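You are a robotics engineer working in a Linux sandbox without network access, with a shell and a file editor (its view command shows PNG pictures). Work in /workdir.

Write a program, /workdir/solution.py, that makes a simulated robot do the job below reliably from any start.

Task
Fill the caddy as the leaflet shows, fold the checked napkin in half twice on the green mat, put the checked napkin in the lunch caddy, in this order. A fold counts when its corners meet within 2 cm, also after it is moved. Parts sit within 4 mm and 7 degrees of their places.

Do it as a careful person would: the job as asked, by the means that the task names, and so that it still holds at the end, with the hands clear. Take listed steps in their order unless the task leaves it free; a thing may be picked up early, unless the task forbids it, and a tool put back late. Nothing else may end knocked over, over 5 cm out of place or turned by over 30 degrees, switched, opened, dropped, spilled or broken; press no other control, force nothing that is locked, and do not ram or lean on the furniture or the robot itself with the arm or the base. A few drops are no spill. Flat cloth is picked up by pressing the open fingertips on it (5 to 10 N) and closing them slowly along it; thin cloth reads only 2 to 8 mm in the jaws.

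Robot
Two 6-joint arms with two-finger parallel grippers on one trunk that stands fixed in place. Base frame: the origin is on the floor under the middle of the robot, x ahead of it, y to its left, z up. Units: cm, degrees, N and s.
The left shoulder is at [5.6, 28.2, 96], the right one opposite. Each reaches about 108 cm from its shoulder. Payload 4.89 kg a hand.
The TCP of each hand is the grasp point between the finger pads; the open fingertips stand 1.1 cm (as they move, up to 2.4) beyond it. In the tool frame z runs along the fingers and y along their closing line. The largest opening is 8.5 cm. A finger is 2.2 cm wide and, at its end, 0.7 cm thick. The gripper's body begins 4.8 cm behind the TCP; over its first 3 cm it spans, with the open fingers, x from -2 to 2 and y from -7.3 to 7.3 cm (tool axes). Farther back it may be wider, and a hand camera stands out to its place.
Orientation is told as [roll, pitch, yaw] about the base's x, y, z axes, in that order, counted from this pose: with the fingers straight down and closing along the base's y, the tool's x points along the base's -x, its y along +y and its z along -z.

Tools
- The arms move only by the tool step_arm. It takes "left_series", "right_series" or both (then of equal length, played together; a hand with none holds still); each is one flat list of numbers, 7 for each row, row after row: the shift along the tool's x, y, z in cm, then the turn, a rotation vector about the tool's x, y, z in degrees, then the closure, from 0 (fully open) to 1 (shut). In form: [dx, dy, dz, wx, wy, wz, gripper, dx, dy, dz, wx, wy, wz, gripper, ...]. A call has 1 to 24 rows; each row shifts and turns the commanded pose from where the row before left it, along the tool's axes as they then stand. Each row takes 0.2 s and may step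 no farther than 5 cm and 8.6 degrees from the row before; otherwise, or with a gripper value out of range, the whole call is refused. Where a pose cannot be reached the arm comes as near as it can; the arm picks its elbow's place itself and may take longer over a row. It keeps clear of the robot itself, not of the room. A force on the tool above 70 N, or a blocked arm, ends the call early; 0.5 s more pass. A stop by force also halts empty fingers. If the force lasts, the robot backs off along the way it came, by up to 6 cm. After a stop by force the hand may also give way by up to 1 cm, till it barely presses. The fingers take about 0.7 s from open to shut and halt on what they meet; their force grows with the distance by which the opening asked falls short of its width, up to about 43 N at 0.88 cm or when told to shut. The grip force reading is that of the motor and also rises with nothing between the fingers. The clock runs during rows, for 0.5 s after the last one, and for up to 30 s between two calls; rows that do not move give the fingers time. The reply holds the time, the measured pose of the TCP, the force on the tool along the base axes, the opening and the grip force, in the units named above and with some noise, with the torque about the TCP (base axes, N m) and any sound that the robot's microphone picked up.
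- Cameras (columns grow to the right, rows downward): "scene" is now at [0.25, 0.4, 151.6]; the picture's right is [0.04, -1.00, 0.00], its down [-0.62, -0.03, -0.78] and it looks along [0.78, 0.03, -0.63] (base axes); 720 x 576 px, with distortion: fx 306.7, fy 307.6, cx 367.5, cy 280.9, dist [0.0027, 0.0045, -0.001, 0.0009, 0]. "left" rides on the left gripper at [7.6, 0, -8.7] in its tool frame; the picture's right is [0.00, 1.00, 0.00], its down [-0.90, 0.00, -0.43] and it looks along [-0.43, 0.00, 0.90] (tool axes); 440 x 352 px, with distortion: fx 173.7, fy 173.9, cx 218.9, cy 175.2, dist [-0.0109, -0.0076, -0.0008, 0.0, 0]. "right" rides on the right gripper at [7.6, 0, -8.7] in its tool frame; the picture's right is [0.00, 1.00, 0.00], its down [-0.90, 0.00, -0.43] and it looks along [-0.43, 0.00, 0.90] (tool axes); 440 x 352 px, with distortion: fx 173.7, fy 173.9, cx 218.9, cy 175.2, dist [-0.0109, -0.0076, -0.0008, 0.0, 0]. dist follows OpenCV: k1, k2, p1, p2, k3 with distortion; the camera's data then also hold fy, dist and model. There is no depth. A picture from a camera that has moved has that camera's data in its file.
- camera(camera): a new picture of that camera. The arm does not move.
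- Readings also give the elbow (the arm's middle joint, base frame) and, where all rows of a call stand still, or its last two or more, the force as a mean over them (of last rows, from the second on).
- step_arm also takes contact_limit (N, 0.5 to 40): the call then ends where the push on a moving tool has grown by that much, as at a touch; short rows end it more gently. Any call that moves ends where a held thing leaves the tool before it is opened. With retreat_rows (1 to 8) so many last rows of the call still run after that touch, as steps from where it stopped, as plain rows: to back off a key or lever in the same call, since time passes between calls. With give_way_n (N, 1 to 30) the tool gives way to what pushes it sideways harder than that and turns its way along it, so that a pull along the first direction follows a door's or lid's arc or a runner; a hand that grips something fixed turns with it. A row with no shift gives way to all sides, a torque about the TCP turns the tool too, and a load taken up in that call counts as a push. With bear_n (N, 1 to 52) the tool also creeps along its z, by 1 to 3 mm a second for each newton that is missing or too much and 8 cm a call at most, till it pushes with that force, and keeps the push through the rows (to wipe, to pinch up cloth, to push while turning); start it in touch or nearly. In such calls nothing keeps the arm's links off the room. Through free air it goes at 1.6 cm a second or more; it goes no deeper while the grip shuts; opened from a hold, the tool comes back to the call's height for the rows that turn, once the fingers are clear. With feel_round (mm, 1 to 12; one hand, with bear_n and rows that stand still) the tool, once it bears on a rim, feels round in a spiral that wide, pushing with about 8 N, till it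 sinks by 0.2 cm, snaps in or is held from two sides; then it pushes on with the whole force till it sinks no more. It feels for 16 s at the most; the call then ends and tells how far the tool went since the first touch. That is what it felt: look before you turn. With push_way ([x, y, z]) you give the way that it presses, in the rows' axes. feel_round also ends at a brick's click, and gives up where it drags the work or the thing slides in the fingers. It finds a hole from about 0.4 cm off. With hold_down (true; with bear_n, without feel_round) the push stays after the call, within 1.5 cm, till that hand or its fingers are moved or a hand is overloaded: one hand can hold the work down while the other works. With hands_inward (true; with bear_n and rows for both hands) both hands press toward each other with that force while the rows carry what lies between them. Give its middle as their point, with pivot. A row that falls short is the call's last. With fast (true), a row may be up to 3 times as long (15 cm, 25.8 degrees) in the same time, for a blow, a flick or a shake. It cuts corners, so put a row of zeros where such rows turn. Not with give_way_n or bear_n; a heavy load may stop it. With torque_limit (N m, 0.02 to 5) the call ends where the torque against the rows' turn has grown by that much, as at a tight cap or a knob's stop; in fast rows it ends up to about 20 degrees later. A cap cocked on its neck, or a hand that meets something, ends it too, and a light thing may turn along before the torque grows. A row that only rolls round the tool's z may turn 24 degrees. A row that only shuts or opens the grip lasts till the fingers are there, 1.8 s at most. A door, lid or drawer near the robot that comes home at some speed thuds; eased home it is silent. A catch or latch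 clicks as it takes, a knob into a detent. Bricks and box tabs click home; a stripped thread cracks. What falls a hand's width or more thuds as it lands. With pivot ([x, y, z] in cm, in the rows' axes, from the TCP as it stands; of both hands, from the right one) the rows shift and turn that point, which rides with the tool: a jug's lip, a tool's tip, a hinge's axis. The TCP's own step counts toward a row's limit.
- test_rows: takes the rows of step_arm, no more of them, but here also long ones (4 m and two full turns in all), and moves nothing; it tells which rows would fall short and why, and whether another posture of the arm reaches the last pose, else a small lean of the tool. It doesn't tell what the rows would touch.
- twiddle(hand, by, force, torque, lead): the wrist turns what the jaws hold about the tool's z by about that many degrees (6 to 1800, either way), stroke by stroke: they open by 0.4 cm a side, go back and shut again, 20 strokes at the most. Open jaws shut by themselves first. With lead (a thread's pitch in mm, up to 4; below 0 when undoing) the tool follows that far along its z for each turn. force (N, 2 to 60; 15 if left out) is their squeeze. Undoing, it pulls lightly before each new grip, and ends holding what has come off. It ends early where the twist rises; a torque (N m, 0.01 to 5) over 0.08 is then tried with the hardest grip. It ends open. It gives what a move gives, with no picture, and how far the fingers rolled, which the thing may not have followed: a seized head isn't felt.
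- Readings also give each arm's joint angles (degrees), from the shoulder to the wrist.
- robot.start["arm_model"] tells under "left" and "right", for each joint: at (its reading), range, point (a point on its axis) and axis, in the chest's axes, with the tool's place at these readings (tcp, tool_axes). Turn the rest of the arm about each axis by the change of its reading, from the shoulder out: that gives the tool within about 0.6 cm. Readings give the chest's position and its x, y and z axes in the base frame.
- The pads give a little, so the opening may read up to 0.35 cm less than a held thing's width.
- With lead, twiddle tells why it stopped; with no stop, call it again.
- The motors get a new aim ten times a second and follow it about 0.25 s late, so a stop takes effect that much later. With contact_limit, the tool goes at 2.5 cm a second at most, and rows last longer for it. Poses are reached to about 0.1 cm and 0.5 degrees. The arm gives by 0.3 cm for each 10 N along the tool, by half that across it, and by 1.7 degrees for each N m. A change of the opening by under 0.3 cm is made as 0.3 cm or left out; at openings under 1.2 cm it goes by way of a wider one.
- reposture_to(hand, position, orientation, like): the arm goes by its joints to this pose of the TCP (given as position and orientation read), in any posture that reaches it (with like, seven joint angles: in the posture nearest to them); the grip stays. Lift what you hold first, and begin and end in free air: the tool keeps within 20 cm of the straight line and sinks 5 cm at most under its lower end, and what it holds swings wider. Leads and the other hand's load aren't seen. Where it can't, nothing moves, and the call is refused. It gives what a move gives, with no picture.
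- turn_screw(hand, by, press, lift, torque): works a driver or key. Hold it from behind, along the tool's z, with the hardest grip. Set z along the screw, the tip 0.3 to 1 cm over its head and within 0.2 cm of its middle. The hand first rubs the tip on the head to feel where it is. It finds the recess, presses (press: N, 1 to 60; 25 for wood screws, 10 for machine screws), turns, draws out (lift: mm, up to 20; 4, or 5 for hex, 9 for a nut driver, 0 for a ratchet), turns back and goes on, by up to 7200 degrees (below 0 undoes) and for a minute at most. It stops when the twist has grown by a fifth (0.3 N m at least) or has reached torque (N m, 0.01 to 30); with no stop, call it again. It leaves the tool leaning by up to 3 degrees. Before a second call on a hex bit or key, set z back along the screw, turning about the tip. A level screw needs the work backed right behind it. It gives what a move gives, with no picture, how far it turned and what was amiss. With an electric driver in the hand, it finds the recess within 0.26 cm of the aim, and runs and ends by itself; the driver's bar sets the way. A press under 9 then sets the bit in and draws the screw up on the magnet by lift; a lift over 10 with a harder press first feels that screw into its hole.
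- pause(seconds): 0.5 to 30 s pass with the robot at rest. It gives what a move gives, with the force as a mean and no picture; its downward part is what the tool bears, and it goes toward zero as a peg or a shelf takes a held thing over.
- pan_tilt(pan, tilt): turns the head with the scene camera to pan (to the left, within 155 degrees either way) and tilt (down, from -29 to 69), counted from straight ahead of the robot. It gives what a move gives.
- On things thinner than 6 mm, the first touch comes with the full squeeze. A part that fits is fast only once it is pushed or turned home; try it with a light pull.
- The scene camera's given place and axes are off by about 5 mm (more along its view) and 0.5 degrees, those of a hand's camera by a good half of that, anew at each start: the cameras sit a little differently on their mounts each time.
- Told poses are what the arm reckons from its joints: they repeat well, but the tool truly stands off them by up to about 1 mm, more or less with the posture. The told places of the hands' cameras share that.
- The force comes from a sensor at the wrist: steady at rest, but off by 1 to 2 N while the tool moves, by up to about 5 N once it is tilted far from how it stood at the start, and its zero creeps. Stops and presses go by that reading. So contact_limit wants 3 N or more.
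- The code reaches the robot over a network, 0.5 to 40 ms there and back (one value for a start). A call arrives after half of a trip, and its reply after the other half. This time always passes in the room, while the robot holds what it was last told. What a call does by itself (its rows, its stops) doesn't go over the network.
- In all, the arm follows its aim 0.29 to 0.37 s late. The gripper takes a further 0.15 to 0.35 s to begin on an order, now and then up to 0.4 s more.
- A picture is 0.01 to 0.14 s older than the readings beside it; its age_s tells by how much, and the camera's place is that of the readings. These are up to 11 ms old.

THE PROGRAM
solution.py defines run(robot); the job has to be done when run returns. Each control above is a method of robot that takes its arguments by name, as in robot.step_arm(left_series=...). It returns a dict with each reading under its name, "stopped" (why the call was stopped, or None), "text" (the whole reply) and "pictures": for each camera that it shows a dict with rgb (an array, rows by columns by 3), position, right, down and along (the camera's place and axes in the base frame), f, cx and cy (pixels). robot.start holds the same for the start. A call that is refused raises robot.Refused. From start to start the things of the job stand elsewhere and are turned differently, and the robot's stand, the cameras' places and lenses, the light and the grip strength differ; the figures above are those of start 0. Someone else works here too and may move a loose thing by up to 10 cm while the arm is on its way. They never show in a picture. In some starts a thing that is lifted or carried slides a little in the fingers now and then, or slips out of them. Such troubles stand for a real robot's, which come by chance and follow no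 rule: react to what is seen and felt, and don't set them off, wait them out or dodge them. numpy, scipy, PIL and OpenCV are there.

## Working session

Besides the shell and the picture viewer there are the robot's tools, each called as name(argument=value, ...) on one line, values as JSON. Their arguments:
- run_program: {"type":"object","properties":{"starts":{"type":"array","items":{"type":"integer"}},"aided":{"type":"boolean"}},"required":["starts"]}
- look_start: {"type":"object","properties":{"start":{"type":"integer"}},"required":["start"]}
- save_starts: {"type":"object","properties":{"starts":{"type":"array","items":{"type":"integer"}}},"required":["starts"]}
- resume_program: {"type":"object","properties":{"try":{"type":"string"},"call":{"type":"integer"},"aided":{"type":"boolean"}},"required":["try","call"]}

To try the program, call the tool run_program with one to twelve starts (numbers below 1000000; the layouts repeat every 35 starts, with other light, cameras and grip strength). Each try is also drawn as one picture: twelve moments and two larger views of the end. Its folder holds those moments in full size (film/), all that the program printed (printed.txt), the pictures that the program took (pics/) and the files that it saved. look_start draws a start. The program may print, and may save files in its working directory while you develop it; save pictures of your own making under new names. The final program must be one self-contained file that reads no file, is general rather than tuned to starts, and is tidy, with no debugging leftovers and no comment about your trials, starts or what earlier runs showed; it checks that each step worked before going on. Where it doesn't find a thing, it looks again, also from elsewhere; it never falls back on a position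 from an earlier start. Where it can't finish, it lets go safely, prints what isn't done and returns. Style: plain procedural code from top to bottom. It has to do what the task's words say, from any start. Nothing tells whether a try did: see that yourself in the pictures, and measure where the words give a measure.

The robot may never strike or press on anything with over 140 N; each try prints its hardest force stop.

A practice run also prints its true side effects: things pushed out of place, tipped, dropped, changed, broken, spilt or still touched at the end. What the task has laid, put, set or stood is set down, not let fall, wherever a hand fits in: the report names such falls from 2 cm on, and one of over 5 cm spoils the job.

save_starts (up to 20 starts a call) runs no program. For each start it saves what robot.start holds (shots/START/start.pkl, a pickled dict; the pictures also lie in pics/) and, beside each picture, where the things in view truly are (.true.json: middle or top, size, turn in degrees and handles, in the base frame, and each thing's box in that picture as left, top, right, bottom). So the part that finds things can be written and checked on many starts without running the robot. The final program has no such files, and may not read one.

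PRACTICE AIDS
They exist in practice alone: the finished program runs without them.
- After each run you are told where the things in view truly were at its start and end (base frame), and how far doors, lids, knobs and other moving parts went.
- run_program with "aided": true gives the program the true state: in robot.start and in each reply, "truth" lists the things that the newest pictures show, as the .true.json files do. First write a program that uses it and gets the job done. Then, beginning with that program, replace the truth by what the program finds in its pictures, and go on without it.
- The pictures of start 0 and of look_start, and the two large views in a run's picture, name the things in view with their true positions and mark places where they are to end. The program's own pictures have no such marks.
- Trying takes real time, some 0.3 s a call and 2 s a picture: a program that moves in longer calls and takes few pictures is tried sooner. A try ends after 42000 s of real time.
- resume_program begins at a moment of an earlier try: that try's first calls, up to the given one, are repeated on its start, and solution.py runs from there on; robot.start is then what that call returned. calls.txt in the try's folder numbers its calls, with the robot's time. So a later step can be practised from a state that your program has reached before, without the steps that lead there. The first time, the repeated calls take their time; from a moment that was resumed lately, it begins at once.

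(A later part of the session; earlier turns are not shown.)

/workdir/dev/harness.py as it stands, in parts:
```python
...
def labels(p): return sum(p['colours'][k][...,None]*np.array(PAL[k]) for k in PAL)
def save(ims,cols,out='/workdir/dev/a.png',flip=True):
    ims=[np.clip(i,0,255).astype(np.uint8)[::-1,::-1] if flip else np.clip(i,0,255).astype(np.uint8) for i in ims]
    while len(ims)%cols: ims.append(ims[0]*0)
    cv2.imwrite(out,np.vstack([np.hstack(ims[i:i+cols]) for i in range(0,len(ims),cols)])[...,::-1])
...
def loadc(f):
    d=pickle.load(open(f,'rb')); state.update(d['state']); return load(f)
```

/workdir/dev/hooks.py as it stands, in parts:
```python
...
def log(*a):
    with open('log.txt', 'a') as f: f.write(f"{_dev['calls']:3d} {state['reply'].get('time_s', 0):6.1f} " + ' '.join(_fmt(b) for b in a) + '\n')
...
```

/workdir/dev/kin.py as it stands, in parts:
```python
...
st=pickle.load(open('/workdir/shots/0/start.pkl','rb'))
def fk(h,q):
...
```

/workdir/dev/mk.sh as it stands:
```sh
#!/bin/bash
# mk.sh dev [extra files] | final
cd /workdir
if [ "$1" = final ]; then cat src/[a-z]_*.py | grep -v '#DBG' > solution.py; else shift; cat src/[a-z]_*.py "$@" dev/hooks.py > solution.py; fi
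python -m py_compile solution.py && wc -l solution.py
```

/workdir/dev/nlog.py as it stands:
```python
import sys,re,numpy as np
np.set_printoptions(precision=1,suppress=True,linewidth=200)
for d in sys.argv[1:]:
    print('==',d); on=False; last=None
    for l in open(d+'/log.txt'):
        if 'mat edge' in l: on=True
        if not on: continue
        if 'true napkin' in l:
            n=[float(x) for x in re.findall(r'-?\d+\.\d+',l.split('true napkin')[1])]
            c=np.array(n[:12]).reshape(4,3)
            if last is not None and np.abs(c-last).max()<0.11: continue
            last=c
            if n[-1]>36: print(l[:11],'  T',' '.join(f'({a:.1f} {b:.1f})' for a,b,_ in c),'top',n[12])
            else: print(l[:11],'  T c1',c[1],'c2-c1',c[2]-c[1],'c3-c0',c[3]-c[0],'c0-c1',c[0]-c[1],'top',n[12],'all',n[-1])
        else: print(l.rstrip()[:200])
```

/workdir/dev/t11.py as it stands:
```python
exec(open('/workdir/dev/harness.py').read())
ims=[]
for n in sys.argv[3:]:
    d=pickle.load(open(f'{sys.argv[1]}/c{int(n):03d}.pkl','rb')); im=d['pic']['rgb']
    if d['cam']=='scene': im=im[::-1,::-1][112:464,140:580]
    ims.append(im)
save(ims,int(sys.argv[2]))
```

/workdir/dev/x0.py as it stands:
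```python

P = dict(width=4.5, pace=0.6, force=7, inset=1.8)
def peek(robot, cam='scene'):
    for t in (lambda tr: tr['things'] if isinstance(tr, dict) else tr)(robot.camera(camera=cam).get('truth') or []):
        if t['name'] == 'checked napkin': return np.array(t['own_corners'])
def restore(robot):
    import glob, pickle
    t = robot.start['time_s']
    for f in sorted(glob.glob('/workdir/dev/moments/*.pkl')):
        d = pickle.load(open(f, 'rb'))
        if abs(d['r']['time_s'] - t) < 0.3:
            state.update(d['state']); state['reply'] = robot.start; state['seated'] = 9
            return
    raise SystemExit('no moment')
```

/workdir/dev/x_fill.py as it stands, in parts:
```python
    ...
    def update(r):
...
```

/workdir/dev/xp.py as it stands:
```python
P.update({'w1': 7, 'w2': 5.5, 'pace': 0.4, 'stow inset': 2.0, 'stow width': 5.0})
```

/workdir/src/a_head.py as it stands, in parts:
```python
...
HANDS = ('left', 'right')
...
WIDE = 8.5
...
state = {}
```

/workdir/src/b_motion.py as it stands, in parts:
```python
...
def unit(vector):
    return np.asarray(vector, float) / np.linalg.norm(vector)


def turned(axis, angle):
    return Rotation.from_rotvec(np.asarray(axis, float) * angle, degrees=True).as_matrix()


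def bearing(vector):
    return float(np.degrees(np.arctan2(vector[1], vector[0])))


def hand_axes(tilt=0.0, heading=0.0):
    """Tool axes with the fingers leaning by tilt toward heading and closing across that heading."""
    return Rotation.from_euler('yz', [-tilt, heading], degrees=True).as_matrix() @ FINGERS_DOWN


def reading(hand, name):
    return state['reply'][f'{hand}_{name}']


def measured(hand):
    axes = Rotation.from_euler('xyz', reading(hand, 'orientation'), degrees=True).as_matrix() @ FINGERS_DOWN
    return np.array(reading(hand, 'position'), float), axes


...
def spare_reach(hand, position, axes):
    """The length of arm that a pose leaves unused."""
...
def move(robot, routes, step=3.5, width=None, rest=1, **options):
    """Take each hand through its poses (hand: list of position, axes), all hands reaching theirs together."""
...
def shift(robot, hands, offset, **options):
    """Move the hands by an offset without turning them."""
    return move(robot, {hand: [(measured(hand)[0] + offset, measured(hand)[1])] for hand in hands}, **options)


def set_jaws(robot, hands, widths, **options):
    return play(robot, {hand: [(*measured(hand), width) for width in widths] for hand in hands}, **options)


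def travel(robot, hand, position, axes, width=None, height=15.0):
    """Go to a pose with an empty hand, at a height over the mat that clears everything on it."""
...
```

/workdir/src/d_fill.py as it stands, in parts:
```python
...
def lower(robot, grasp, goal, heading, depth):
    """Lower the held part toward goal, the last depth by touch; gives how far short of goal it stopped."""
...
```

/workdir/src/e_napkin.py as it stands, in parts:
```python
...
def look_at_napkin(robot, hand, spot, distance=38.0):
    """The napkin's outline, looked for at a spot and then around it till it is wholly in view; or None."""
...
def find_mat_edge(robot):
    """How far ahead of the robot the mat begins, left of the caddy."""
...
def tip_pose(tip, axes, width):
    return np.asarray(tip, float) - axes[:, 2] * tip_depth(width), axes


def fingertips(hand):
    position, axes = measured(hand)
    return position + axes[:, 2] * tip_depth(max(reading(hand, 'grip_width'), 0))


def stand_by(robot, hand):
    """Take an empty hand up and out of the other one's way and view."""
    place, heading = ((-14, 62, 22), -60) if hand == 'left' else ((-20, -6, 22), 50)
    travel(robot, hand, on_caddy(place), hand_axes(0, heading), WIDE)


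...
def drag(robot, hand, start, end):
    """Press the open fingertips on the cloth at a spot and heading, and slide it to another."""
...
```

View /workdir/dev/a.png

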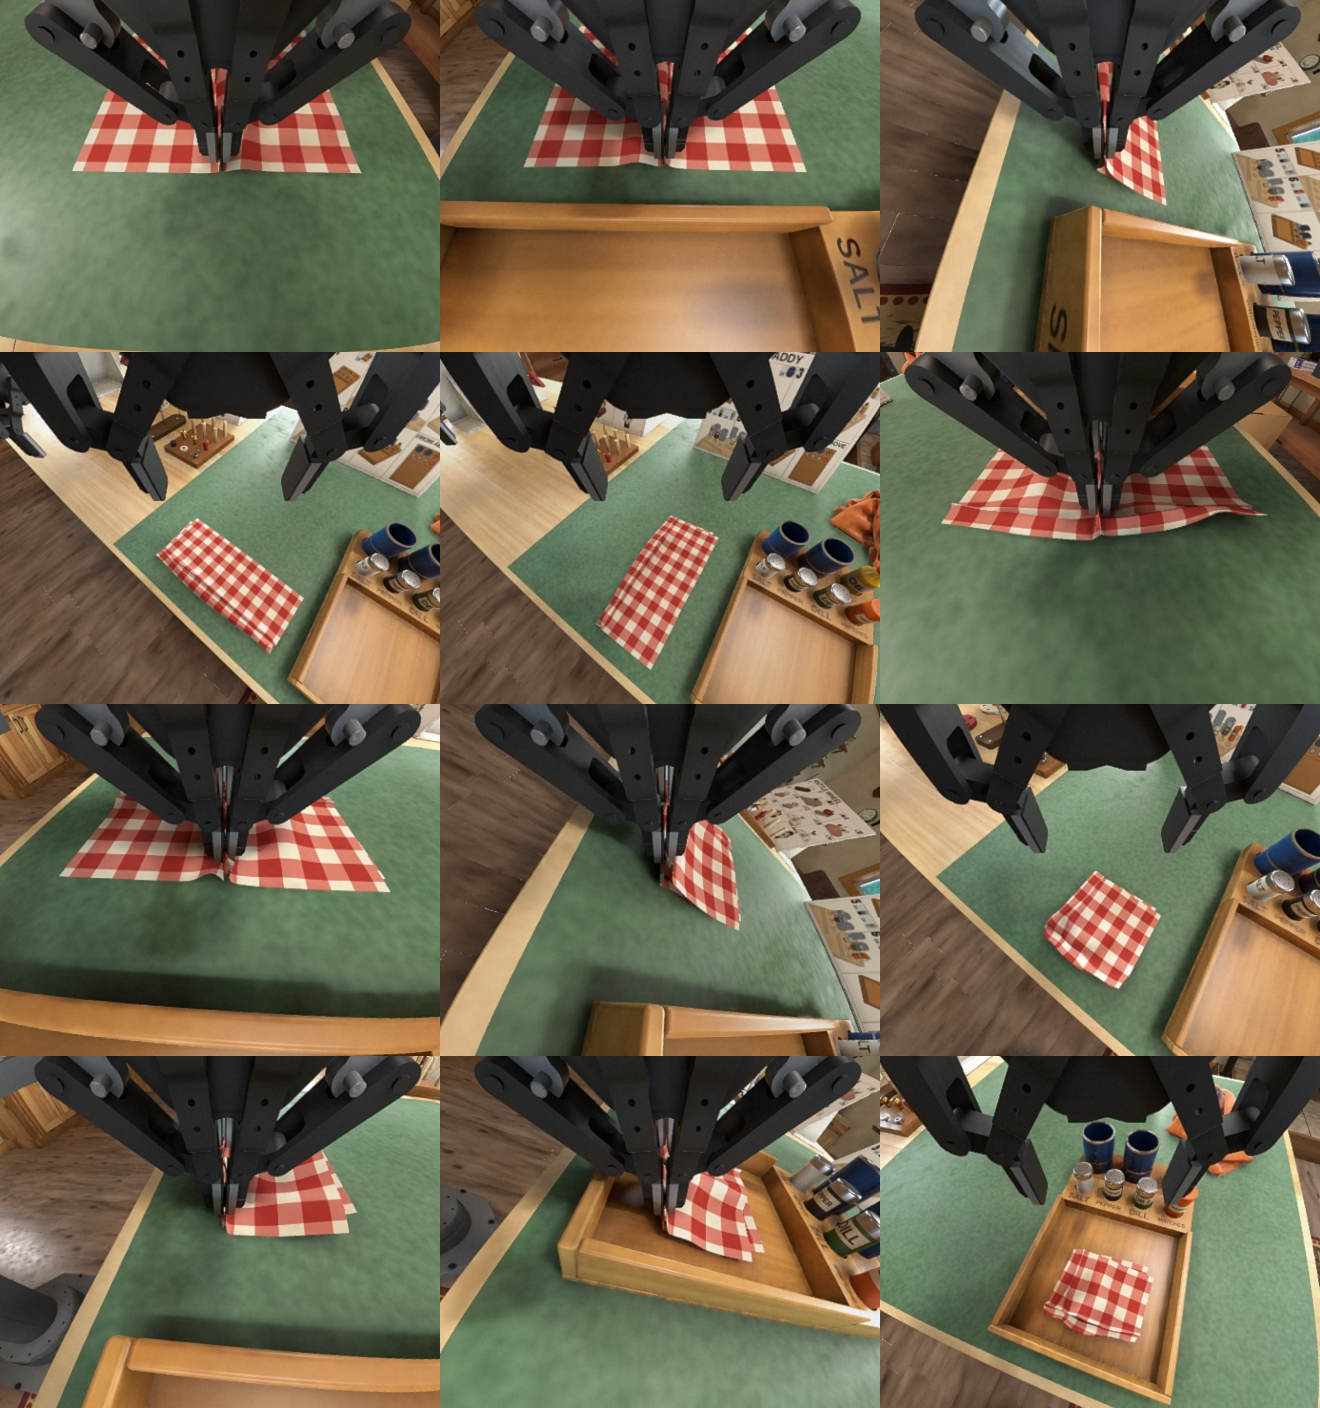

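```bash
cd /workdir; cat > dev/x3.py <<'E'

def leaning(hand, lean, splay=0):
    return turned([0, 1, 0], -lean) @ hand_axes(splay, -90 if hand == 'left' else 90)

def run(robot):
    restore(robot)
    state['mat edge'] = find_mat_edge(robot)
    stand_by(robot, 'right')
    y0 = state['caddy'][1] + 11.3 + 5
    # feel the table's edge
    A = leaning('right', 75)
    travel(robot, 'right', *tip_pose([state['mat edge'] - 8, y0, 86], A, 0), 0)
    move(robot, {'right': [tip_pose([state['mat edge'] - 5, y0, 72.8], A, 0)]})
    shift(robot, ['right'], [5, 0, 0], step=0.2, rest=0, contact_limit=4)
    edge = fingertips('right')[0] + 0.7 * np.cos(np.radians(75))
    log('mat edge', state['mat edge'], 'table edge', edge, state['caddy'][0] - 22.3, reading('right', 'force'), reading('right', 'joint angles'))
    shift(robot, ['right'], [-3, 0, 0])
    c = peek(robot)[[1, 2, 3, 0], :2]
    near = (c[0] + c[3]) / 2; inward = unit(c.mean(0) - near)
    move(robot, {'right': [tip_pose([edge - 3, y0 - 3, 75], A, 0)]})
    at = (near + 6 * inward, bearing(inward))
    for over in (1.5, 2.2, 3.0):
        end = (np.array([edge - over + 6, y0 + 15]), 0)
        drag(robot, 'left', at, end); at = end
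        log('over', over); peek(robot); peek(robot, 'right')
E
dev/mk.sh dev dev/x0.py dev/x3.py
```

```text
1097 solution.py
```

resume_program(try="runs/015_start102", call=135, aided=true)

```text
start 102: the program ran to its end; ended at 297 s after 32 calls; force stops 0; side effects: none; picture: runs/019_start102/film.png
truly, at the start (base frame, cm): salt shaker middle [76.6, -2.7, 77.3], turned -110.0 degrees; pepper shaker middle [95.1, -1.2, 77.3], turned -91.0 degrees; dill shaker middle [83.7, 4.9, 77.3], turned -86.0 degrees; match safe middle [75.5, -44.4, 77.8], turned -71.0 degrees; oil bottle middle [85.3, -35.4, 78.8], turned -119.0 degrees; enamel cup middle [76.1, 7.8, 76.5], turned -76.0 degrees; enamel cup middle [85.9, -1.3, 76.5], turned -94.0 degrees; enamel cup middle [77.2, -34.8, 76.5], turned -73.0 degrees; enamel cup middle [87.3, -42.8, 76.5], turned -83.0 degrees; checked napkin middle [97.0, 23.9, 74.0], its own corners [[82.0, 38.8, 74.2], [82.0, 9.0, 74.0], [112.0, 8.9, 74.0], [112.0, 39.0, 74.0]], 100% lying open; green mat top [107.5, -6.5, 74.0], turned -90.0 degrees; lunch caddy top [79.2, -18.0, 74.6], turned -90.0 degrees; lunch caddy middle [85.5, -18.0, 76.0], turned -90.0 degrees
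truly, at the end (base frame, cm): salt shaker middle [93.3, -10.1, 77.9], turned -170.0 degrees; pepper shaker middle [93.4, -15.4, 77.9], turned -90.0 degrees; dill shaker middle [93.4, -20.7, 77.9], turned -87.0 degrees; match safe middle [93.4, -26.1, 78.4], turned -72.0 degrees; oil bottle middle [99.6, -25.4, 79.4], turned -119.0 degrees; enamel cup middle [99.5, -10.7, 77.1], turned -76.0 degrees; enamel cup middle [99.5, -18.0, 81.2], turned -114.0 degrees; enamel cup middle [99.3, -10.7, 81.2], turned -9.0 degrees; enamel cup middle [99.5, -18.1, 77.1], turned -134.0 degrees; checked napkin middle [75.9, 13.2, 74.0], its own corners [[61.1, 28.1, 73.0], [61.2, -1.8, 73.0], [90.9, -1.8, 74.0], [90.9, 28.2, 74.0]], 100% lying open; green mat top [107.5, -6.5, 74.0], turned -90.0 degrees; lunch caddy top [79.2, -18.0, 74.6], turned -90.0 degrees; lunch caddy middle [85.5, -18.0, 76.0], turned -90.0 degrees; wing nut middle [99.0, 42.0, 76.9], turned -10.0 degrees; pasty middle [100.2, 18.5, 51.8], turned -3.0 degrees
truly, parts that move: pasty box right front ear turns from 90 (shut) to 0 (open) degrees: -0 at the start, -0 to -0 on the way, -0 at the end
```

```bash
cd /workdir; d=$(ls -d runs/* | tail -1); cut -c1-220 $d/log.txt; ls $d/*.pkl | xargs -n1 basename | tr '\n' ' '
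```

```text
  2  253.7    true napkin ((82.00 38.80 74.20) (82.00 9.00 74.00) (112.00 8.90 74.00) (112.00 39.00 74.00)) top 74.40 open 1.00 pairs 30.00 30.00 all 42.43
  6  266.3 mat edge 64.99 table edge 63.62 63.09 (1.50 1.70 -0.30) (36.60 72.40 0.00 99.10 243.50 125.30 -79.50)
  8  267.4    true napkin ((82.00 38.80 74.20) (82.00 9.00 74.00) (112.00 8.90 74.00) (112.00 39.00 74.00)) top 74.40 open 1.00 pairs 30.00 30.00 all 42.43
 14  281.0 over 1.50
 15  281.0    true napkin ((62.30 28.10 74.20) (62.30 -1.80 74.00) (92.30 -1.80 74.00) (92.30 28.20 74.00)) top 74.40 open 1.00 pairs 30.00 30.00 all 42.43
 16  281.0    true napkin ((62.30 28.10 74.20) (62.30 -1.80 74.00) (92.30 -1.80 74.00) (92.30 28.20 74.00)) top 74.40 open 1.00 pairs 30.00 30.00 all 42.43
 22  289.2 over 2.20
 23  289.2    true napkin ((61.60 28.00 74.10) (61.70 -1.90 73.70) (91.70 -1.80 74.00) (91.60 28.20 74.00)) top 74.40 open 1.00 pairs 30.00 30.00 all 42.43
 24  289.2    true napkin ((61.60 28.00 74.10) (61.70 -1.90 73.70) (91.70 -1.80 74.00) (91.60 28.20 74.00)) top 74.40 open 1.00 pairs 30.00 30.00 all 42.43
 30  297.4 over 3.00
 31  297.4    true napkin ((61.10 28.10 73.00) (61.20 -1.80 73.00) (90.90 -1.80 74.00) (90.90 28.20 74.00)) top 74.20 open 1.00 pairs 29.82 29.72 all 42.23
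 32  297.4    true napkin ((61.10 28.10 73.00) (61.20 -1.80 73.00) (90.90 -1.80 74.00) (90.90 28.20 74.00)) top 74.20 open 1.00 pairs 29.82 29.72 all 42.23
 32  297.4 END real 92.67
c002.pkl c008.pkl c015.pkl c016.pkl c023.pkl c024.pkl c031.pkl c032.pkl 
```

```bash
cd /workdir; python dev/t11.py runs/019_start102 2 2 16 24 32
```

```text
(no output)
```

View /workdir/dev/a.png

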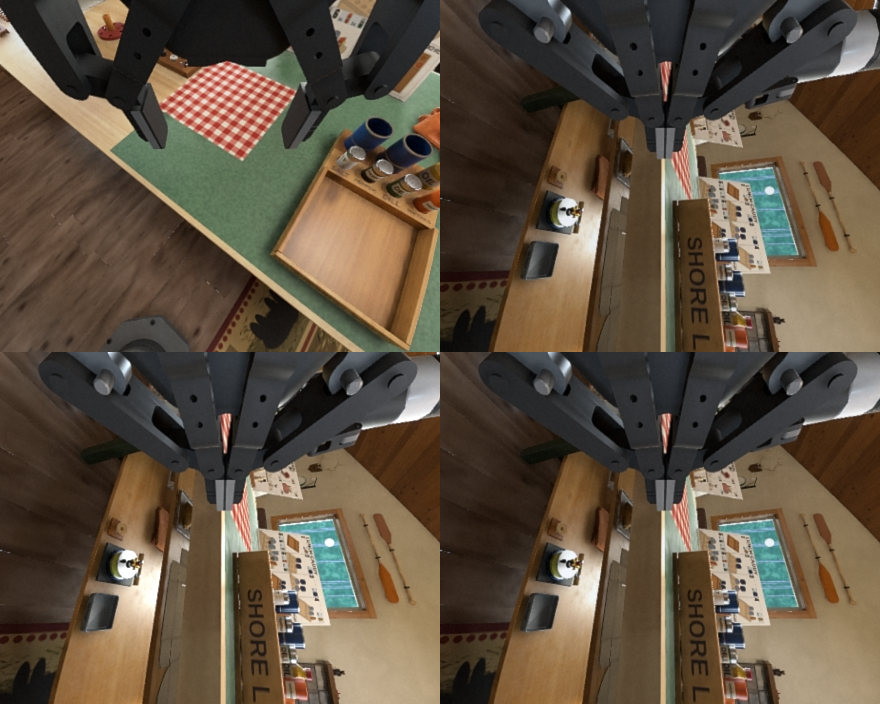

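```bash
cd /workdir; cat > dev/x4.py <<'E'

def leaning(hand, lean, splay=0):
    return turned([0, 1, 0], -lean) @ hand_axes(splay, -90 if hand == 'left' else 90)

def sweep(robot, spots, stations, splay, **options):
    """Take both hands' fingertips from their spots through stations: (ahead, height, lean)."""
    return move(robot, {hand: [tip_pose([spot[0] + ahead, spot[1], state['table'] + height], leaning(hand, lean, splay), 0)
                               for ahead, height, lean in stations] for hand, spot in spots.items()}, **options)

def note(robot, tag):
    log(tag, 'w', [reading(h, 'grip_width') for h in HANDS], [fingertips(h).round(1) for h in HANDS]); return peek(robot)

def feel_edge(robot, y):
    A = leaning('right', 85)
    travel(robot, 'right', *tip_pose([state['mat edge'] - 8, y, 86], A, 0), 0)
    move(robot, {'right': [tip_pose([state['mat edge'] - 4, y, 72.8], A, 0)]})
    shift(robot, ['right'], [5, 0, 0], step=0.2, rest=0, contact_limit=4)
    state['edge'] = fingertips('right')[0] - 0.2
    log('mat edge', state['mat edge'], 'table edge', state['edge'], state['caddy'][0] - 22.3)
    shift(robot, ['right'], [-4, 0, 0])

def take_edge(robot, c, splay):
    spots = {'right': np.array([state['edge'], c[0][1] + 1.5]), 'left': np.array([state['edge'], c[3][1] - 1.5])}
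    for hand, spot in spots.items():
        travel(robot, hand, *tip_pose([spot[0] - 6, spot[1], state['table'] + 10], leaning(hand, 70, splay), 0), 3.5, 10)
    gap = 0.3 + 1.1 * np.sin(np.radians(splay))
    sweep(robot, spots, [(-5, -0.1, 85)], splay)
    sweep(robot, spots, [(-gap, -0.1, 85)], splay, step=1.0)
    peek(robot, 'right')
    set_jaws(robot, HANDS, [2.5, 1.5, 0, 0])
    note(robot, 'taken'); peek(robot, 'right'); peek(robot, 'left')
    return spots, state['edge'] - gap - (c[0][0] + c[3][0]) / 2 + 0.15

def fold(robot, c, splay):
    spots, bite = take_edge(robot, c, splay)
    hang = 30 - bite
    log('bite', bite)
    sweep(robot, spots, [(0, 3, 80), (3, hang + 1.5, 35)], splay, step=2.0, rest=3); note(robot, 'hanging')
    sweep(robot, spots, [(3, hang + 0.3, 35), (3 + 7 + P['slide'] / 2, hang - 7, 28)], splay, step=1.5); note(robot, 'half')
    sweep(robot, spots, [(3 + 15 + P['slide'], hang - 15, 20)], splay, step=1.5); c = note(robot, 'apex'); peek(robot, 'right')
    low = c[np.argsort(c[:, 2])[:2]]; xb = low[:, 0].mean() - state['edge']
    log('bottom at', xb)
    sweep(robot, spots, [(xb + bite + 7, 7, 35)], splay, step=1.2); note(robot, 'back'); peek(robot, 'right')
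    sweep(robot, spots, [(xb + bite, 1.0, 50)], splay, step=1.2); note(robot, 'down'); peek(robot, 'right')
    set_jaws(robot, HANDS, [1.3, 1.3])
    sweep(robot, spots, [(xb + bite - 3, 2.2, 50), (xb + bite - 5, 9, 45)], splay, step=1.0); note(robot, 'FOLDED')
    stand_by(robot, 'left')
    return look_at_napkin(robot, 'right', np.array([state['edge'] + 14, (spots['left'][1] + spots['right'][1]) / 2]), 32)

def to_edge(robot, press, heading, goal, turn):
    stand_by(robot, 'right')
    drag(robot, 'left', (press, heading), (goal, turn))
    stand_by(robot, 'left')
    napkin = look_at_napkin(robot, 'right', np.array([state['edge'] + 12, goal[1]]))
    return napkin['corners']

def run(robot):
    restore(robot)
    state['mat edge'] = find_mat_edge(robot)
    y0 = state['caddy'][1] + 11.3 + 6
    feel_edge(robot, y0)
    c = peek(robot)[[1, 2, 3, 0], :2]
    near = (c[0] + c[3]) / 2; inward = unit(c.mean(0) - near)
    c = to_edge(robot, near + 6 * inward, bearing(inward), np.array([state['edge'] - 2.2 + 6, y0 + 15]), 0)
    napkin = fold(robot, c, 0)
    c = napkin['corners']; inward = unit(c[1:3].mean(0) - c[[0, 3]].mean(0))
    c = to_edge(robot, napkin['centre'], bearing(inward), np.array([state['edge'] - 2.2 + 15, y0 + 12]), -90)
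    napkin = fold(robot, c, 12)
E
echo "P.update(slide=3)" > dev/xp.py; dev/mk.sh dev dev/x0.py dev/x4.py dev/xp.py
```

```text
1141 solution.py
```

resume_program(try="runs/015_start102", call=135, aided=true)

```text
start 102: the program ran to its end; ended at 394 s after 93 calls; force stops 0; side effects: none; picture: runs/020_start102/film.png
truly, at the start (base frame, cm): salt shaker middle [76.6, -2.7, 77.3], turned -110.0 degrees; pepper shaker middle [95.1, -1.2, 77.3], turned -91.0 degrees; dill shaker middle [83.7, 4.9, 77.3], turned -86.0 degrees; match safe middle [75.5, -44.4, 77.8], turned -71.0 degrees; oil bottle middle [85.3, -35.4, 78.8], turned -119.0 degrees; enamel cup middle [76.1, 7.8, 76.5], turned -76.0 degrees; enamel cup middle [85.9, -1.3, 76.5], turned -94.0 degrees; enamel cup middle [77.2, -34.8, 76.5], turned -73.0 degrees; enamel cup middle [87.3, -42.8, 76.5], turned -83.0 degrees; checked napkin middle [97.0, 23.9, 74.0], its own corners [[82.0, 38.8, 74.2], [82.0, 9.0, 74.0], [112.0, 8.9, 74.0], [112.0, 39.0, 74.0]], 100% lying open; green mat top [107.5, -6.5, 74.0], turned -90.0 degrees; lunch caddy top [79.2, -18.0, 74.6], turned -90.0 degrees; lunch caddy middle [85.5, -18.0, 76.0], turned -90.0 degrees
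truly, at the end (base frame, cm): salt shaker middle [87.7, -9.1, 77.9], turned -168.0 degrees; pepper shaker middle [88.0, -14.4, 77.9], turned -88.0 degrees; dill shaker middle [88.2, -19.7, 77.9], turned -84.0 degrees; enamel cup middle [93.7, -9.4, 77.1], turned -73.0 degrees; enamel cup middle [93.5, -9.5, 81.2], turned -6.0 degrees; enamel cup middle [94.2, -16.8, 77.1], turned -131.0 degrees; checked napkin middle [71.3, 9.7, 74.1], its own corners [[82.7, 22.0, 74.9], [64.6, 17.7, 64.5], [68.9, -6.6, 74.9], [84.5, 2.2, 74.0]], 60% lying open; green mat top [107.5, -6.5, 74.0], turned -90.0 degrees; nylon washer middle [99.0, 47.0, 76.9], turned 180.0 degrees; wing nut middle [99.0, 42.0, 76.9], turned -10.0 degrees; axle spacer middle [99.0, 52.0, 76.7], turned 180.0 degrees; crank handle middle [104.0, 41.9, 77.5], turned 180.0 degrees; brass bell middle [104.0, 47.0, 77.4], turned 180.0 degrees; brass bell middle [104.0, 52.0, 77.4], turned 180.0 degrees; parts holder middle [106.5, 47.0, 75.6], turned -90.0 degrees; spool rung middle [109.0, 42.0, 77.7], turned 180.0 degrees
```

```bash
cd /workdir; d=$(ls -d runs/* | tail -1); python dev/nlog.py $d; ls $d/*.pkl | xargs -n1 basename | tr '\n' ' '
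```

```text
== runs/020_start102
  5  263.3 mat edge 64.99 table edge 63.29 63.09
  7  264.6    T (82.0 38.8) (82.0 9.0) (112.0 8.9) (112.0 39.0) top 74.4
 18  289.4    T (61.2 29.0) (61.3 -0.9) (91.2 -0.9) (91.1 29.1) top 74.3
 18  289.4 napkin ([37.8  54.75 37.8  54.75] 1329.43 0.93 18.90) ((53.40 -1.00) (91.20 -1.00) (91.20 53.70) (53.40 53.70))
 20  296.1 STRAYED left [ 0.34 -0.29  0.38] (left hand out of reach, approached as far as the arm can: row 11 (row 11: the arm would meet the robot's body; short by 0.6 cm and 2.0 degrees))
 21  297.0 STRAYED left [ 0.39 -0.3   0.24] (left hand out of reach, approached as far as the arm can: row 1 (row 1: the arm would meet the robot's body; short by 0.5 cm and 2.0 degrees))
 22  297.9 STRAYED right [-0.64  0.07  7.99] (left hand out of reach, approached as far as the arm can: row 1 (row 1: the arm would meet the robot's body; short by 2.7 cm and 4.0 degrees))
 22  297.9 STRAYED left [-0.47 -0.29 10.95] (left hand out of reach, approached as far as the arm can: row 1 (row 1: the arm would meet the robot's body; short by 2.7 cm and 4.0 degrees))
 23  298.8 STRAYED right [-4.91  0.04  7.38] (left hand out of reach, approached as far as the arm can: row 1 (row 1: the arm would meet the robot's body; short by 0.9 cm and 1.0 degrees))
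 23  298.8 STRAYED left [-5.17 -0.28 10.95] (left hand out of reach, approached as far as the arm can: row 1 (row 1: the arm would meet the robot's body; short by 0.9 cm and 1.0 degrees))
 25  301.1 taken w (0.00 0.00) ([57.7 52.  84.2] [58.   0.5 80.9])
 28  301.1 bite 9.75
 29  302.2 STRAYED right [ -8.22   0.02 -17.05] (left hand out of reach, approached as far as the arm can: row 1 (row 1: the arm would meet the robot's body; short by 1.9 cm and 2.0 degrees))
 29  302.2 STRAYED left [ -9.5   -0.29 -12.66] (left hand out of reach, approached as far as the arm can: row 1 (row 1: the arm would meet the robot's body; short by 1.9 cm and 2.0 degrees))
 29  302.2 hanging w (0.00 0.00) ([57.7 52.  84.2] [59.   0.5 80.1])
 31  307.1 half w (0.00 0.00) ([74.8 52.3 87.3] [74.9  0.5 87.3])
 33  309.8 apex w (0.00 0.00) ([84.3 52.2 79.3] [84.3  0.6 79.3])
 35  309.8 bottom at -2.04
 36  312.0 back w (0.00 0.00) ([78.  52.3 81. ] [78.   0.4 81. ])
 39  314.8 down w (0.00 0.00) ([70.9 52.3 75.1] [70.9  0.5 75.1])
 43  319.9 FOLDED w (1.27 1.27) ([66.1 52.3 83. ] [66.1  0.5 83. ])
 44  319.9    T (61.2 29.1) (61.2 -0.9) (91.0 -0.9) (91.1 29.1) top 74.3
 49  327.6 napkin ([27.75 69.26 27.48 63.19] 978.82 0.81 13.47) ((83.70 -2.90) (109.20 8.00) (62.40 59.10) (40.20 42.90))
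 51  329.4 napkin ([36.91 78.08 28.6  54.17] 1117.47 0.85 14.63) ((79.80 -2.80) (115.70 5.80) (57.60 57.90) (40.80 34.80))
 61  352.9    T c1 [64.8 16.5 64.7] c2-c1 [  6.7 -23.2   9.3] c3-c0 [  2.  -19.7  -1.2] c0-c1 [17.7  5.4 10.5] top 77.4 all 30.67
 61  352.9 napkin ([30.14 57.88 28.99 63.13] 1002.33 0.93 14.67) ((53.40 -9.40) (83.10 -4.10) (82.40 53.70) (53.40 53.70))
 64  360.8 STRAYED right [-0.61  0.01  7.93] (left hand out of reach, approached as far as the arm can: row 1 (row 1: the arm would meet the robot's body; short by 2.3 cm and 3.0 degrees))
 64  360.8 STRAYED left [-0.8   0.04 10.38] (left hand out of reach, approached as far as the arm can: row 1 (row 1: the arm would meet the robot's body; short by 2.3 cm and 3.0 degrees))
 65  361.7 STRAYED right [-4.62 -0.03  7.3 ] (left hand out of reach, approached as far as the arm can: row 1 (row 1: the arm would meet the robot's body; short by 1.0 cm and 1.0 degrees))
 65  361.7 STRAYED left [-5.28  0.05 10.37] (left hand out of reach, approached as far as the arm can: row 1 (row 1: the arm would meet the robot's body; short by 1.0 cm and 1.0 degrees))
 67  363.8 taken w (0.00 0.00) ([57.4 52.3 83.7] [58.1 -7.9 80.8])
 70  363.8 bite 9.52
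 71  364.9 STRAYED right [ -8.13   0.01 -17.35] (left hand out of reach, approached as far as the arm can: row 1 (row 1: the arm would meet the robot's body; short by 1.8 cm and 2.0 degrees))
 71  364.9 STRAYED left [ -9.81   0.05 -13.43] (left hand out of reach, approached as far as the arm can: row 1 (row 1: the arm would meet the robot's body; short by 1.8 cm and 2.0 degrees))
 71  364.9 hanging w (0.00 0.00) ([57.4 52.3 83.7] [59.1 -7.9 80. ])
 73  370.0 half w (0.00 0.00) ([74.7 52.3 87.5] [74.8 -7.8 87.6])
 75  372.8 apex w (0.00 0.00) ([84.3 52.3 79.5] [84.3 -7.9 79.5])
 77  372.8 bottom at 4.86
 78  374.2 back w (0.00 0.00) ([84.6 52.2 81.1] [84.7 -7.9 81. ])
 81  377.9 STRAYED right [ 0.82 -0.01  2.98] ()
 81  377.9 down w (0.00 0.00) ([77.7 52.3 75. ] [78.6 -7.9 78.2])
 82  377.9    T c1 [64.7 17.4 64.6] c2-c1 [  5.3 -24.    9.4] c3-c0 [  1.8 -19.8  -1. ] c0-c1 [18.   4.6 10.4] top 77.5 all 31.31
 84  380.2 STRAYED right [-0.53 -0.01 -0.83] ()
 85  382.8 STOP stopped in row 10 (right hand): the held thing left the tool; the commanded pose is now the measured one
 85  382.8 FOLDED w (1.27 0.87) ([73.3 52.2 81. ] [73.1 -7.8 79.1])
 86  382.8    T c1 [64.6 17.7 64.5] c2-c1 [  4.3 -24.3  10.4] c3-c0 [  1.8 -19.8  -0.9] c0-c1 [18.1  4.3 10.4] top 77.4 all 31.76
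 91  391.8 napkin ([23.36 54.   27.48 71.06] 699.09 0.81 11.61) ((72.20 -6.50) (90.60 8.00) (62.00 53.70) (34.50 53.70))
 93  394.1 napkin ([29.44 58.21 30.19 59.6 ] 817.95 0.91 14.85) ((53.40 -5.90) (82.80 -4.50) (83.60 53.70) (53.40 53.70))
 93  394.1 END real 356.26
c002.pkl c007.pkl c018.pkl c024.pkl c026.pkl c027.pkl c028.pkl c030.pkl c032.pkl c034.pkl c035.pkl c037.pkl c038.pkl c040.pkl c041.pkl c044.pkl c049.pkl c051.pkl c061.pkl c066.pkl c068.pkl c069.pkl c070.pkl c072.pkl c074.pkl c076.pkl c077.pkl c079.pkl c080.pkl c082.pkl c083.pkl c086.pkl c091.pkl c093.pkl 
```

```bash
cd /workdir; cat > dev/t12.py <<'E'
exec(open('/workdir/dev/harness.py').read())
p=loadc('/workdir/runs/020_start102/c018.pkl')
save([p['rgb'],labels(p)],2)
E
python dev/t12.py; cat dev/kin.py | head -60
```

```text
import numpy as np, pickle
from scipy.spatial.transform import Rotation as Rot
st=pickle.load(open('/workdir/shots/0/start.pkl','rb'))
def fk(h,q):
    m=st['arm_model'][h]
    R=np.eye(3);t=np.zeros(3)
    for a,p,ax,v in zip(m['at'],m['point'],m['axis'],q):
        if not any(ax): continue
        r=Rot.from_rotvec(np.array(ax)/np.linalg.norm(ax)*np.radians(v-a)).as_matrix()
        p=np.array(p)
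        t=t+R@(p-r@p);R=R@r
    return R@m['tcp']+t+[0,0,96],R@np.array(m['tool_axes']).T
if __name__=='__main__':
    print(fk('right',[15.6, 85.6, 0.0, 17.1, 161.8, 103.5, 8.0]))
    for h in ('left','right'):
        m=st['arm_model'][h]
        P=np.array(m['point']);A=np.array(m['axis'])
        n=A[1]
        inpl=lambda v:v-n*(v@n)
        print(h,np.linalg.norm(inpl(P[3]-P[1])),np.linalg.norm(inpl(P[4]-P[3])),(P[5]-P[0])@n,(P[6]-P[5])@A[5],(np.array(m['tcp'])-P[5])@A[6])
    print(st['arm_model']['right']['range'])
```

View /workdir/dev/a.png

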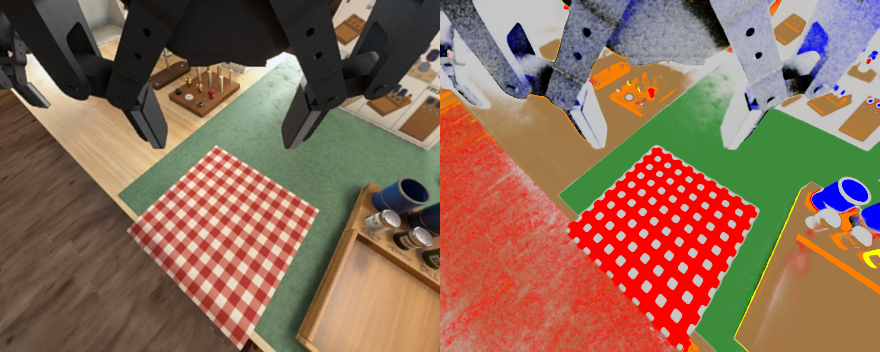

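```bash
cd /workdir; cat > dev/x5.py <<'E'

def leaning(hand, lean, splay=0):
    return turned([0, 1, 0], -lean) @ hand_axes(splay, -90 if hand == 'left' else 90)
def rows_for(hand, poses):
    here, A = measured(hand); out = []
    for p, B in poses:
        out += [*A.T @ (p - here), *Rotation.from_matrix(A.T @ B).as_rotvec(degrees=True), 0.0]; here, A = p, B
    return [float(v) for v in out]
def run(robot):
    state.update({'reply': robot.start, 'width': {hand: WIDE for hand in HANDS}, 'mount': np.zeros(6), 'table': 74.0, 'seated': 0})
    move(robot, {'left': [([60, 50, 100], leaning('left', 0))], 'right': [([60, -45, 100], leaning('right', 0))]})
    first = True
    for hand, ys in (('left', (-5, 5, 15, 25, 35, 45)), ('right', (-20, -10, 0, 10, 20))):
        for splay in (0, 12, 25):
            for x in (54, 58, 63):
                line = []
                for y in ys:
                    best = 0
                    for lean in (50, 60, 70, 80, 90):
                        r = robot.test_rows(**{hand + '_series': rows_for(hand, [tip_pose([66, y, 90], leaning(hand, 30, splay), 0), tip_pose([x, y, 74], leaning(hand, lean, splay), 0)])})
                        if first: log(r); first = False
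                        if 'short' in r['text'] and 'no row' not in r['text'].lower() and ('cm and' in r['text']): why = r['text']; break
                        best = lean
                    line.append(best)
                log(hand, 'splay', splay, 'x', x, dict(zip(ys, line)))
        log(why)
E
dev/mk.sh dev dev/x5.py
```

```text
1084 solution.py
```

run_program(starts=[0])

```text
start 0: the program ran to its end; ended at 15 s after 427 calls; force stops 0; side effects: none; picture: runs/021_start0/film.png
truly, at the start (base frame, cm): salt shaker middle [66.1, 3.3, 77.3], turned -88.0 degrees; pepper shaker middle [88.8, 4.0, 77.3], turned -79.0 degrees; dill shaker middle [79.5, 11.4, 77.3], turned -102.0 degrees; match safe middle [69.6, -37.5, 77.8], turned -98.0 degrees; oil bottle middle [78.8, -32.0, 78.8], turned -109.0 degrees; enamel cup middle [69.9, 12.7, 76.5], turned -92.0 degrees; enamel cup middle [75.6, 3.9, 76.5], turned -85.0 degrees; enamel cup middle [70.4, -30.5, 76.5], turned -74.0 degrees; enamel cup middle [80.6, -39.9, 76.5], turned -93.0 degrees; checked napkin middle [92.0, 28.9, 74.0], its own corners [[77.0, 43.8, 74.2], [77.0, 14.0, 74.0], [107.0, 13.9, 74.0], [107.0, 44.0, 74.0]], 100% lying open; green mat top [102.5, -1.5, 74.0], turned -90.0 degrees; lunch caddy top [74.2, -13.0, 74.6], turned -90.0 degrees; lunch caddy middle [80.5, -13.0, 76.0], turned -90.0 degrees; wing nut middle [94.0, 47.0, 76.9], turned -10.0 degrees
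truly, at the end (base frame, cm): salt shaker middle [66.1, 3.3, 77.3], turned -88.0 degrees; pepper shaker middle [88.8, 4.0, 77.3], turned -79.0 degrees; dill shaker middle [79.5, 11.4, 77.3], turned -102.0 degrees; match safe middle [69.6, -37.5, 77.8], turned -98.0 degrees; oil bottle middle [78.8, -32.0, 78.8], turned -109.0 degrees; enamel cup middle [69.9, 12.7, 76.5], turned -92.0 degrees; enamel cup middle [75.6, 3.9, 76.5], turned -85.0 degrees; enamel cup middle [70.4, -30.5, 76.5], turned -74.0 degrees; enamel cup middle [80.6, -39.9, 76.5], turned -93.0 degrees; checked napkin middle [92.0, 28.9, 74.0], its own corners [[77.0, 43.8, 74.2], [77.0, 14.0, 74.0], [107.0, 13.9, 74.0], [107.0, 44.0, 74.0]], 100% lying open; green mat top [102.5, -1.5, 74.0], turned -90.0 degrees; lunch caddy top [74.2, -13.0, 74.6], turned -90.0 degrees; nylon washer middle [94.0, 52.0, 76.9], turned 180.0 degrees; wing nut middle [94.0, 47.0, 76.9], turned -10.0 degrees; axle spacer middle [94.0, 57.0, 76.7], turned 180.0 degrees
```

```bash
cd /workdir; d=$(ls -d runs/* | tail -1); cut -c1-500 $d/log.txt
```

```text
  2    3.5 {'stopped': None, 'text': 'every row is in reach', 'every row is in reach': '', 'pictures': {}}
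 21    3.5 left splay 0 x 54 {-5: 90, 5: 90, 15: 70, 25: 60, 35: 50, 45: 0}
 46    3.5 left splay 0 x 58 {-5: 90, 5: 90, 15: 80, 25: 70, 35: 60, 45: 60}
 73    3.5 left splay 0 x 63 {-5: 90, 5: 90, 15: 80, 25: 70, 35: 70, 45: 70}
 93    3.5 left splay 12 x 54 {-5: 90, 5: 80, 15: 70, 25: 60, 35: 50, 45: 0}
115    3.5 left splay 12 x 58 {-5: 90, 5: 80, 15: 70, 25: 60, 35: 60, 45: 50}
142    3.5 left splay 12 x 63 {-5: 90, 5: 90, 15: 80, 25: 70, 35: 70, 45: 70}
161    3.5 left splay 25 x 54 {-5: 90, 5: 70, 15: 60, 25: 60, 35: 50, 45: 50}
186    3.5 left splay 25 x 58 {-5: 90, 5: 80, 15: 70, 25: 70, 35: 70, 45: 60}
215    3.5 left splay 25 x 63 {-5: 90, 5: 90, 15: 80, 25: 70, 35: 80, 45: 80}
215    3.5 left hand would fall short: row 2 (row 2: joint 4 at its end (1 is at the shoulder); short by 1.0 cm and 4.0 degrees; another posture of the arm reaches the last pose)
239    3.5 right splay 0 x 54 {-20: 70, -10: 80, 0: 90, 10: 90, 20: 90}
263    3.5 right splay 0 x 58 {-20: 70, -10: 80, 0: 90, 10: 90, 20: 90}
288    3.5 right splay 0 x 63 {-20: 80, -10: 90, 0: 90, 10: 90, 20: 90}
310    3.5 right splay 12 x 54 {-20: 60, -10: 70, 0: 90, 10: 90, 20: 90}
334    3.5 right splay 12 x 58 {-20: 70, -10: 80, 0: 90, 10: 90, 20: 90}
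358    3.5 right splay 12 x 63 {-20: 70, -10: 80, 0: 90, 10: 90, 20: 90}
380    3.5 right splay 25 x 54 {-20: 60, -10: 70, 0: 80, 10: 90, 20: 90}
403    3.5 right splay 25 x 58 {-20: 70, -10: 70, 0: 80, 10: 90, 20: 90}
427    3.5 right splay 25 x 63 {-20: 70, -10: 80, 0: 90, 10: 90, 20: 90}
427    3.5 right hand would fall short: row 2 (row 2: joint 4 at its end (1 is at the shoulder); short by 1.6 cm and 5.0 degrees; another posture of the arm reaches the last pose)
427    3.5 END real 55.02
```

```bash
cd /workdir; cat > dev/t13.py <<'E'
exec(open('/workdir/dev/harness.py').read())
import re,ast
def leaning(hand, lean, splay=0):
    return turned([0, 1, 0], -lean) @ hand_axes(splay, -90 if hand == 'left' else 90)
ok=[];bad=[]
for l in open('/workdir/runs/021_start0/log.txt'):
    m=re.search(r'(left|right) splay (\d+) x (\d+) (\{.*\})',l)
    if m:
        h,s,x=m[1],int(m[2]),int(m[3])
        for y,b in ast.literal_eval(m[4]).items():
            d=lambda lean: 81.7-spare_reach(h,*tip_pose([x,y,74],leaning(h,lean,s),0))
            if b: ok.append((round(d(b),1),h,s,x,y,b))
            if b<90: bad.append((round(d(max(b+10,50)),1),h,s,x,y,max(b+10,50)))
print(sorted(ok)[:8]); print(sorted(bad)[::-1][:14])
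for y in (23,33,38,42):
  for s in (0,-15,-30):
    print(y,s,[round(81.7-spare_reach('left',*tip_pose([56,y,73.4],leaning('left',lean,s),0)),1) for lean in (40,45,50,55,60,65,70)])
E
python dev/t13.py
```

```text
[(np.float64(21.2), 'left', 12, 54, 35, 50), (np.float64(21.2), 'left', 25, 54, 35, 50), (np.float64(21.9), 'left', 25, 54, 45, 50), (np.float64(22.4), 'left', 0, 54, 35, 50), (np.float64(24.9), 'left', 12, 58, 45, 50), (np.float64(25.8), 'left', 25, 54, 25, 60), (np.float64(26.2), 'left', 12, 54, 25, 60), (np.float64(26.3), 'left', 0, 58, 45, 60)]
[(np.float64(50.7), 'right', 25, 58, 0, 90), (np.float64(50.1), 'right', 0, 58, -10, 90), (np.float64(50.1), 'left', 12, 58, 5, 90), (np.float64(50.0), 'right', 12, 63, -10, 90), (np.float64(50.0), 'left', 0, 63, 15, 90), (np.float64(48.6), 'right', 25, 54, 0, 90), (np.float64(48.5), 'right', 25, 63, -10, 90), (np.float64(48.2), 'right', 0, 54, -10, 90), (np.float64(48.1), 'left', 12, 54, 5, 90), (np.float64(47.8), 'left', 25, 58, 5, 90), (np.float64(47.6), 'left', 12, 63, 15, 90), (np.float64(47.4), 'right', 0, 63, -20, 90), (np.float64(47.1), 'right', 12, 58, -10, 90), (np.float64(47.1), 'left', 0, 58, 15, 90)]
23 0 [np.float64(29.1), np.float64(28.9), np.float64(29.1), np.float64(29.8), np.float64(30.8), np.float64(32.2), np.float64(33.8)]
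23 -15 [np.float64(33.0), np.float64(32.8), np.float64(33.0), np.float64(33.6), np.float64(34.6), np.float64(36.0), np.float64(37.7)]
23 -30 [np.float64(37.7), np.float64(37.5), np.float64(37.6), np.float64(38.2), np.float64(39.1), np.float64(40.4), np.float64(42.2)]
33 0 [np.float64(25.2), np.float64(24.9), np.float64(25.1), np.float64(25.8), np.float64(26.8), np.float64(28.3), np.float64(30.0)]
33 -15 [np.float64(28.3), np.float64(28.2), np.float64(28.4), np.float64(29.1), np.float64(30.1), np.float64(31.5), np.float64(33.1)]
33 -30 [np.float64(32.7), np.float64(32.7), np.float64(33.0), np.float64(33.7), np.float64(34.7), np.float64(36.1), np.float64(37.7)]
38 0 [np.float64(24.0), np.float64(23.7), np.float64(23.9), np.float64(24.5), np.float64(25.6), np.float64(27.1), np.float64(28.9)]
38 -15 [np.float64(26.7), np.float64(26.5), np.float64(26.8), np.float64(27.4), np.float64(28.5), np.float64(29.9), np.float64(31.5)]
38 -30 [np.float64(30.9), np.float64(30.9), np.float64(31.2), np.float64(32.0), np.float64(33.0), np.float64(34.3), np.float64(35.9)]
42 0 [np.float64(23.6), np.float64(23.2), np.float64(23.3), np.float64(24.0), np.float64(25.1), np.float64(26.6), np.float64(28.4)]
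42 -15 [np.float64(25.8), np.float64(25.6), np.float64(25.9), np.float64(26.5), np.float64(27.5), np.float64(28.9), np.float64(30.6)]
42 -30 [np.float64(29.8), np.float64(29.8), np.float64(30.1), np.float64(30.8), np.float64(31.9), np.float64(33.1), np.float64(34.6)]
```

```bash
cd /workdir; cat > dev/t13.py <<'E'
exec(open('/workdir/dev/harness.py').read())
exec(open('/workdir/dev/kin.py').read().split("if __name__")[0])
print(st['arm_model']['left']['range'])
def leaning(hand, lean, splay=0):
    return turned([0, 1, 0], -lean) @ hand_axes(splay, -90 if hand == 'left' else 90)
def ik(h,p,A,q):
    def res(v):
        a,B=fk(h,np.r_[v[:2],0,v[2:]]); return np.r_[a-p,Rot.from_matrix(B.T@A).as_rotvec()*20]
    return least_squares(res,q).x
for y in (23,33,38,42):
  for s in (12,0,-15,-30):
    q=np.array([-10,40,100,140,90,80.]); out=[]
    for lean in (20,40,50,60,70):
        q=ik('left',*tip_pose([56,y,73.4],leaning('left',lean,s),0),q); out.append((round(q[2]),round(q[3])))
    print(y,s,out)
E
python dev/t13.py
```

```text
[[-170.0, 170.0], [-95.0, 112.0], [0.0, 0.0], [2.0, 164.0], [-66.0, 273.0], [-170.0, 170.0], [-175.0, 175.0]]
23 12 [(134, 186), (141, 227), (141, 247), (139, 265), (134, 279)]
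23 0 [(132, 182), (138, 222), (138, 242), (136, 259), (131, 273)]
23 -15 [(126, 174), (133, 211), (133, 229), (130, 245), (125, 260)]
23 -30 [(119, 162), (125, 193), (125, 210), (123, 226), (118, 242)]
33 12 [(138, 184), (146, 227), (146, 249), (144, 268), (139, 283)]
33 0 [(137, 186), (144, 229), (144, 251), (142, 269), (137, 284)]
33 -15 [(133, 184), (140, 224), (140, 244), (137, 261), (132, 275)]
33 -30 [(128, 177), (133, 213), (133, 231), (130, 247), (125, 261)]
38 12 [(138, 181), (147, 223), (148, 246), (145, 265), (140, 281)]
38 0 [(138, 186), (146, 230), (146, 252), (144, 271), (139, 286)]
38 -15 [(135, 188), (142, 229), (142, 249), (139, 267), (135, 281)]
38 -30 [(131, 184), (136, 221), (135, 239), (133, 255), (128, 269)]
42 12 [(138, 178), (147, 219), (148, 241), (146, 260), (140, 277)]
42 0 [(138, 186), (147, 229), (147, 251), (145, 271), (140, 286)]
42 -15 [(137, 190), (143, 232), (143, 253), (141, 270), (136, 284)]
42 -30 [(133, 189), (138, 227), (137, 245), (134, 261), (130, 274)]
```

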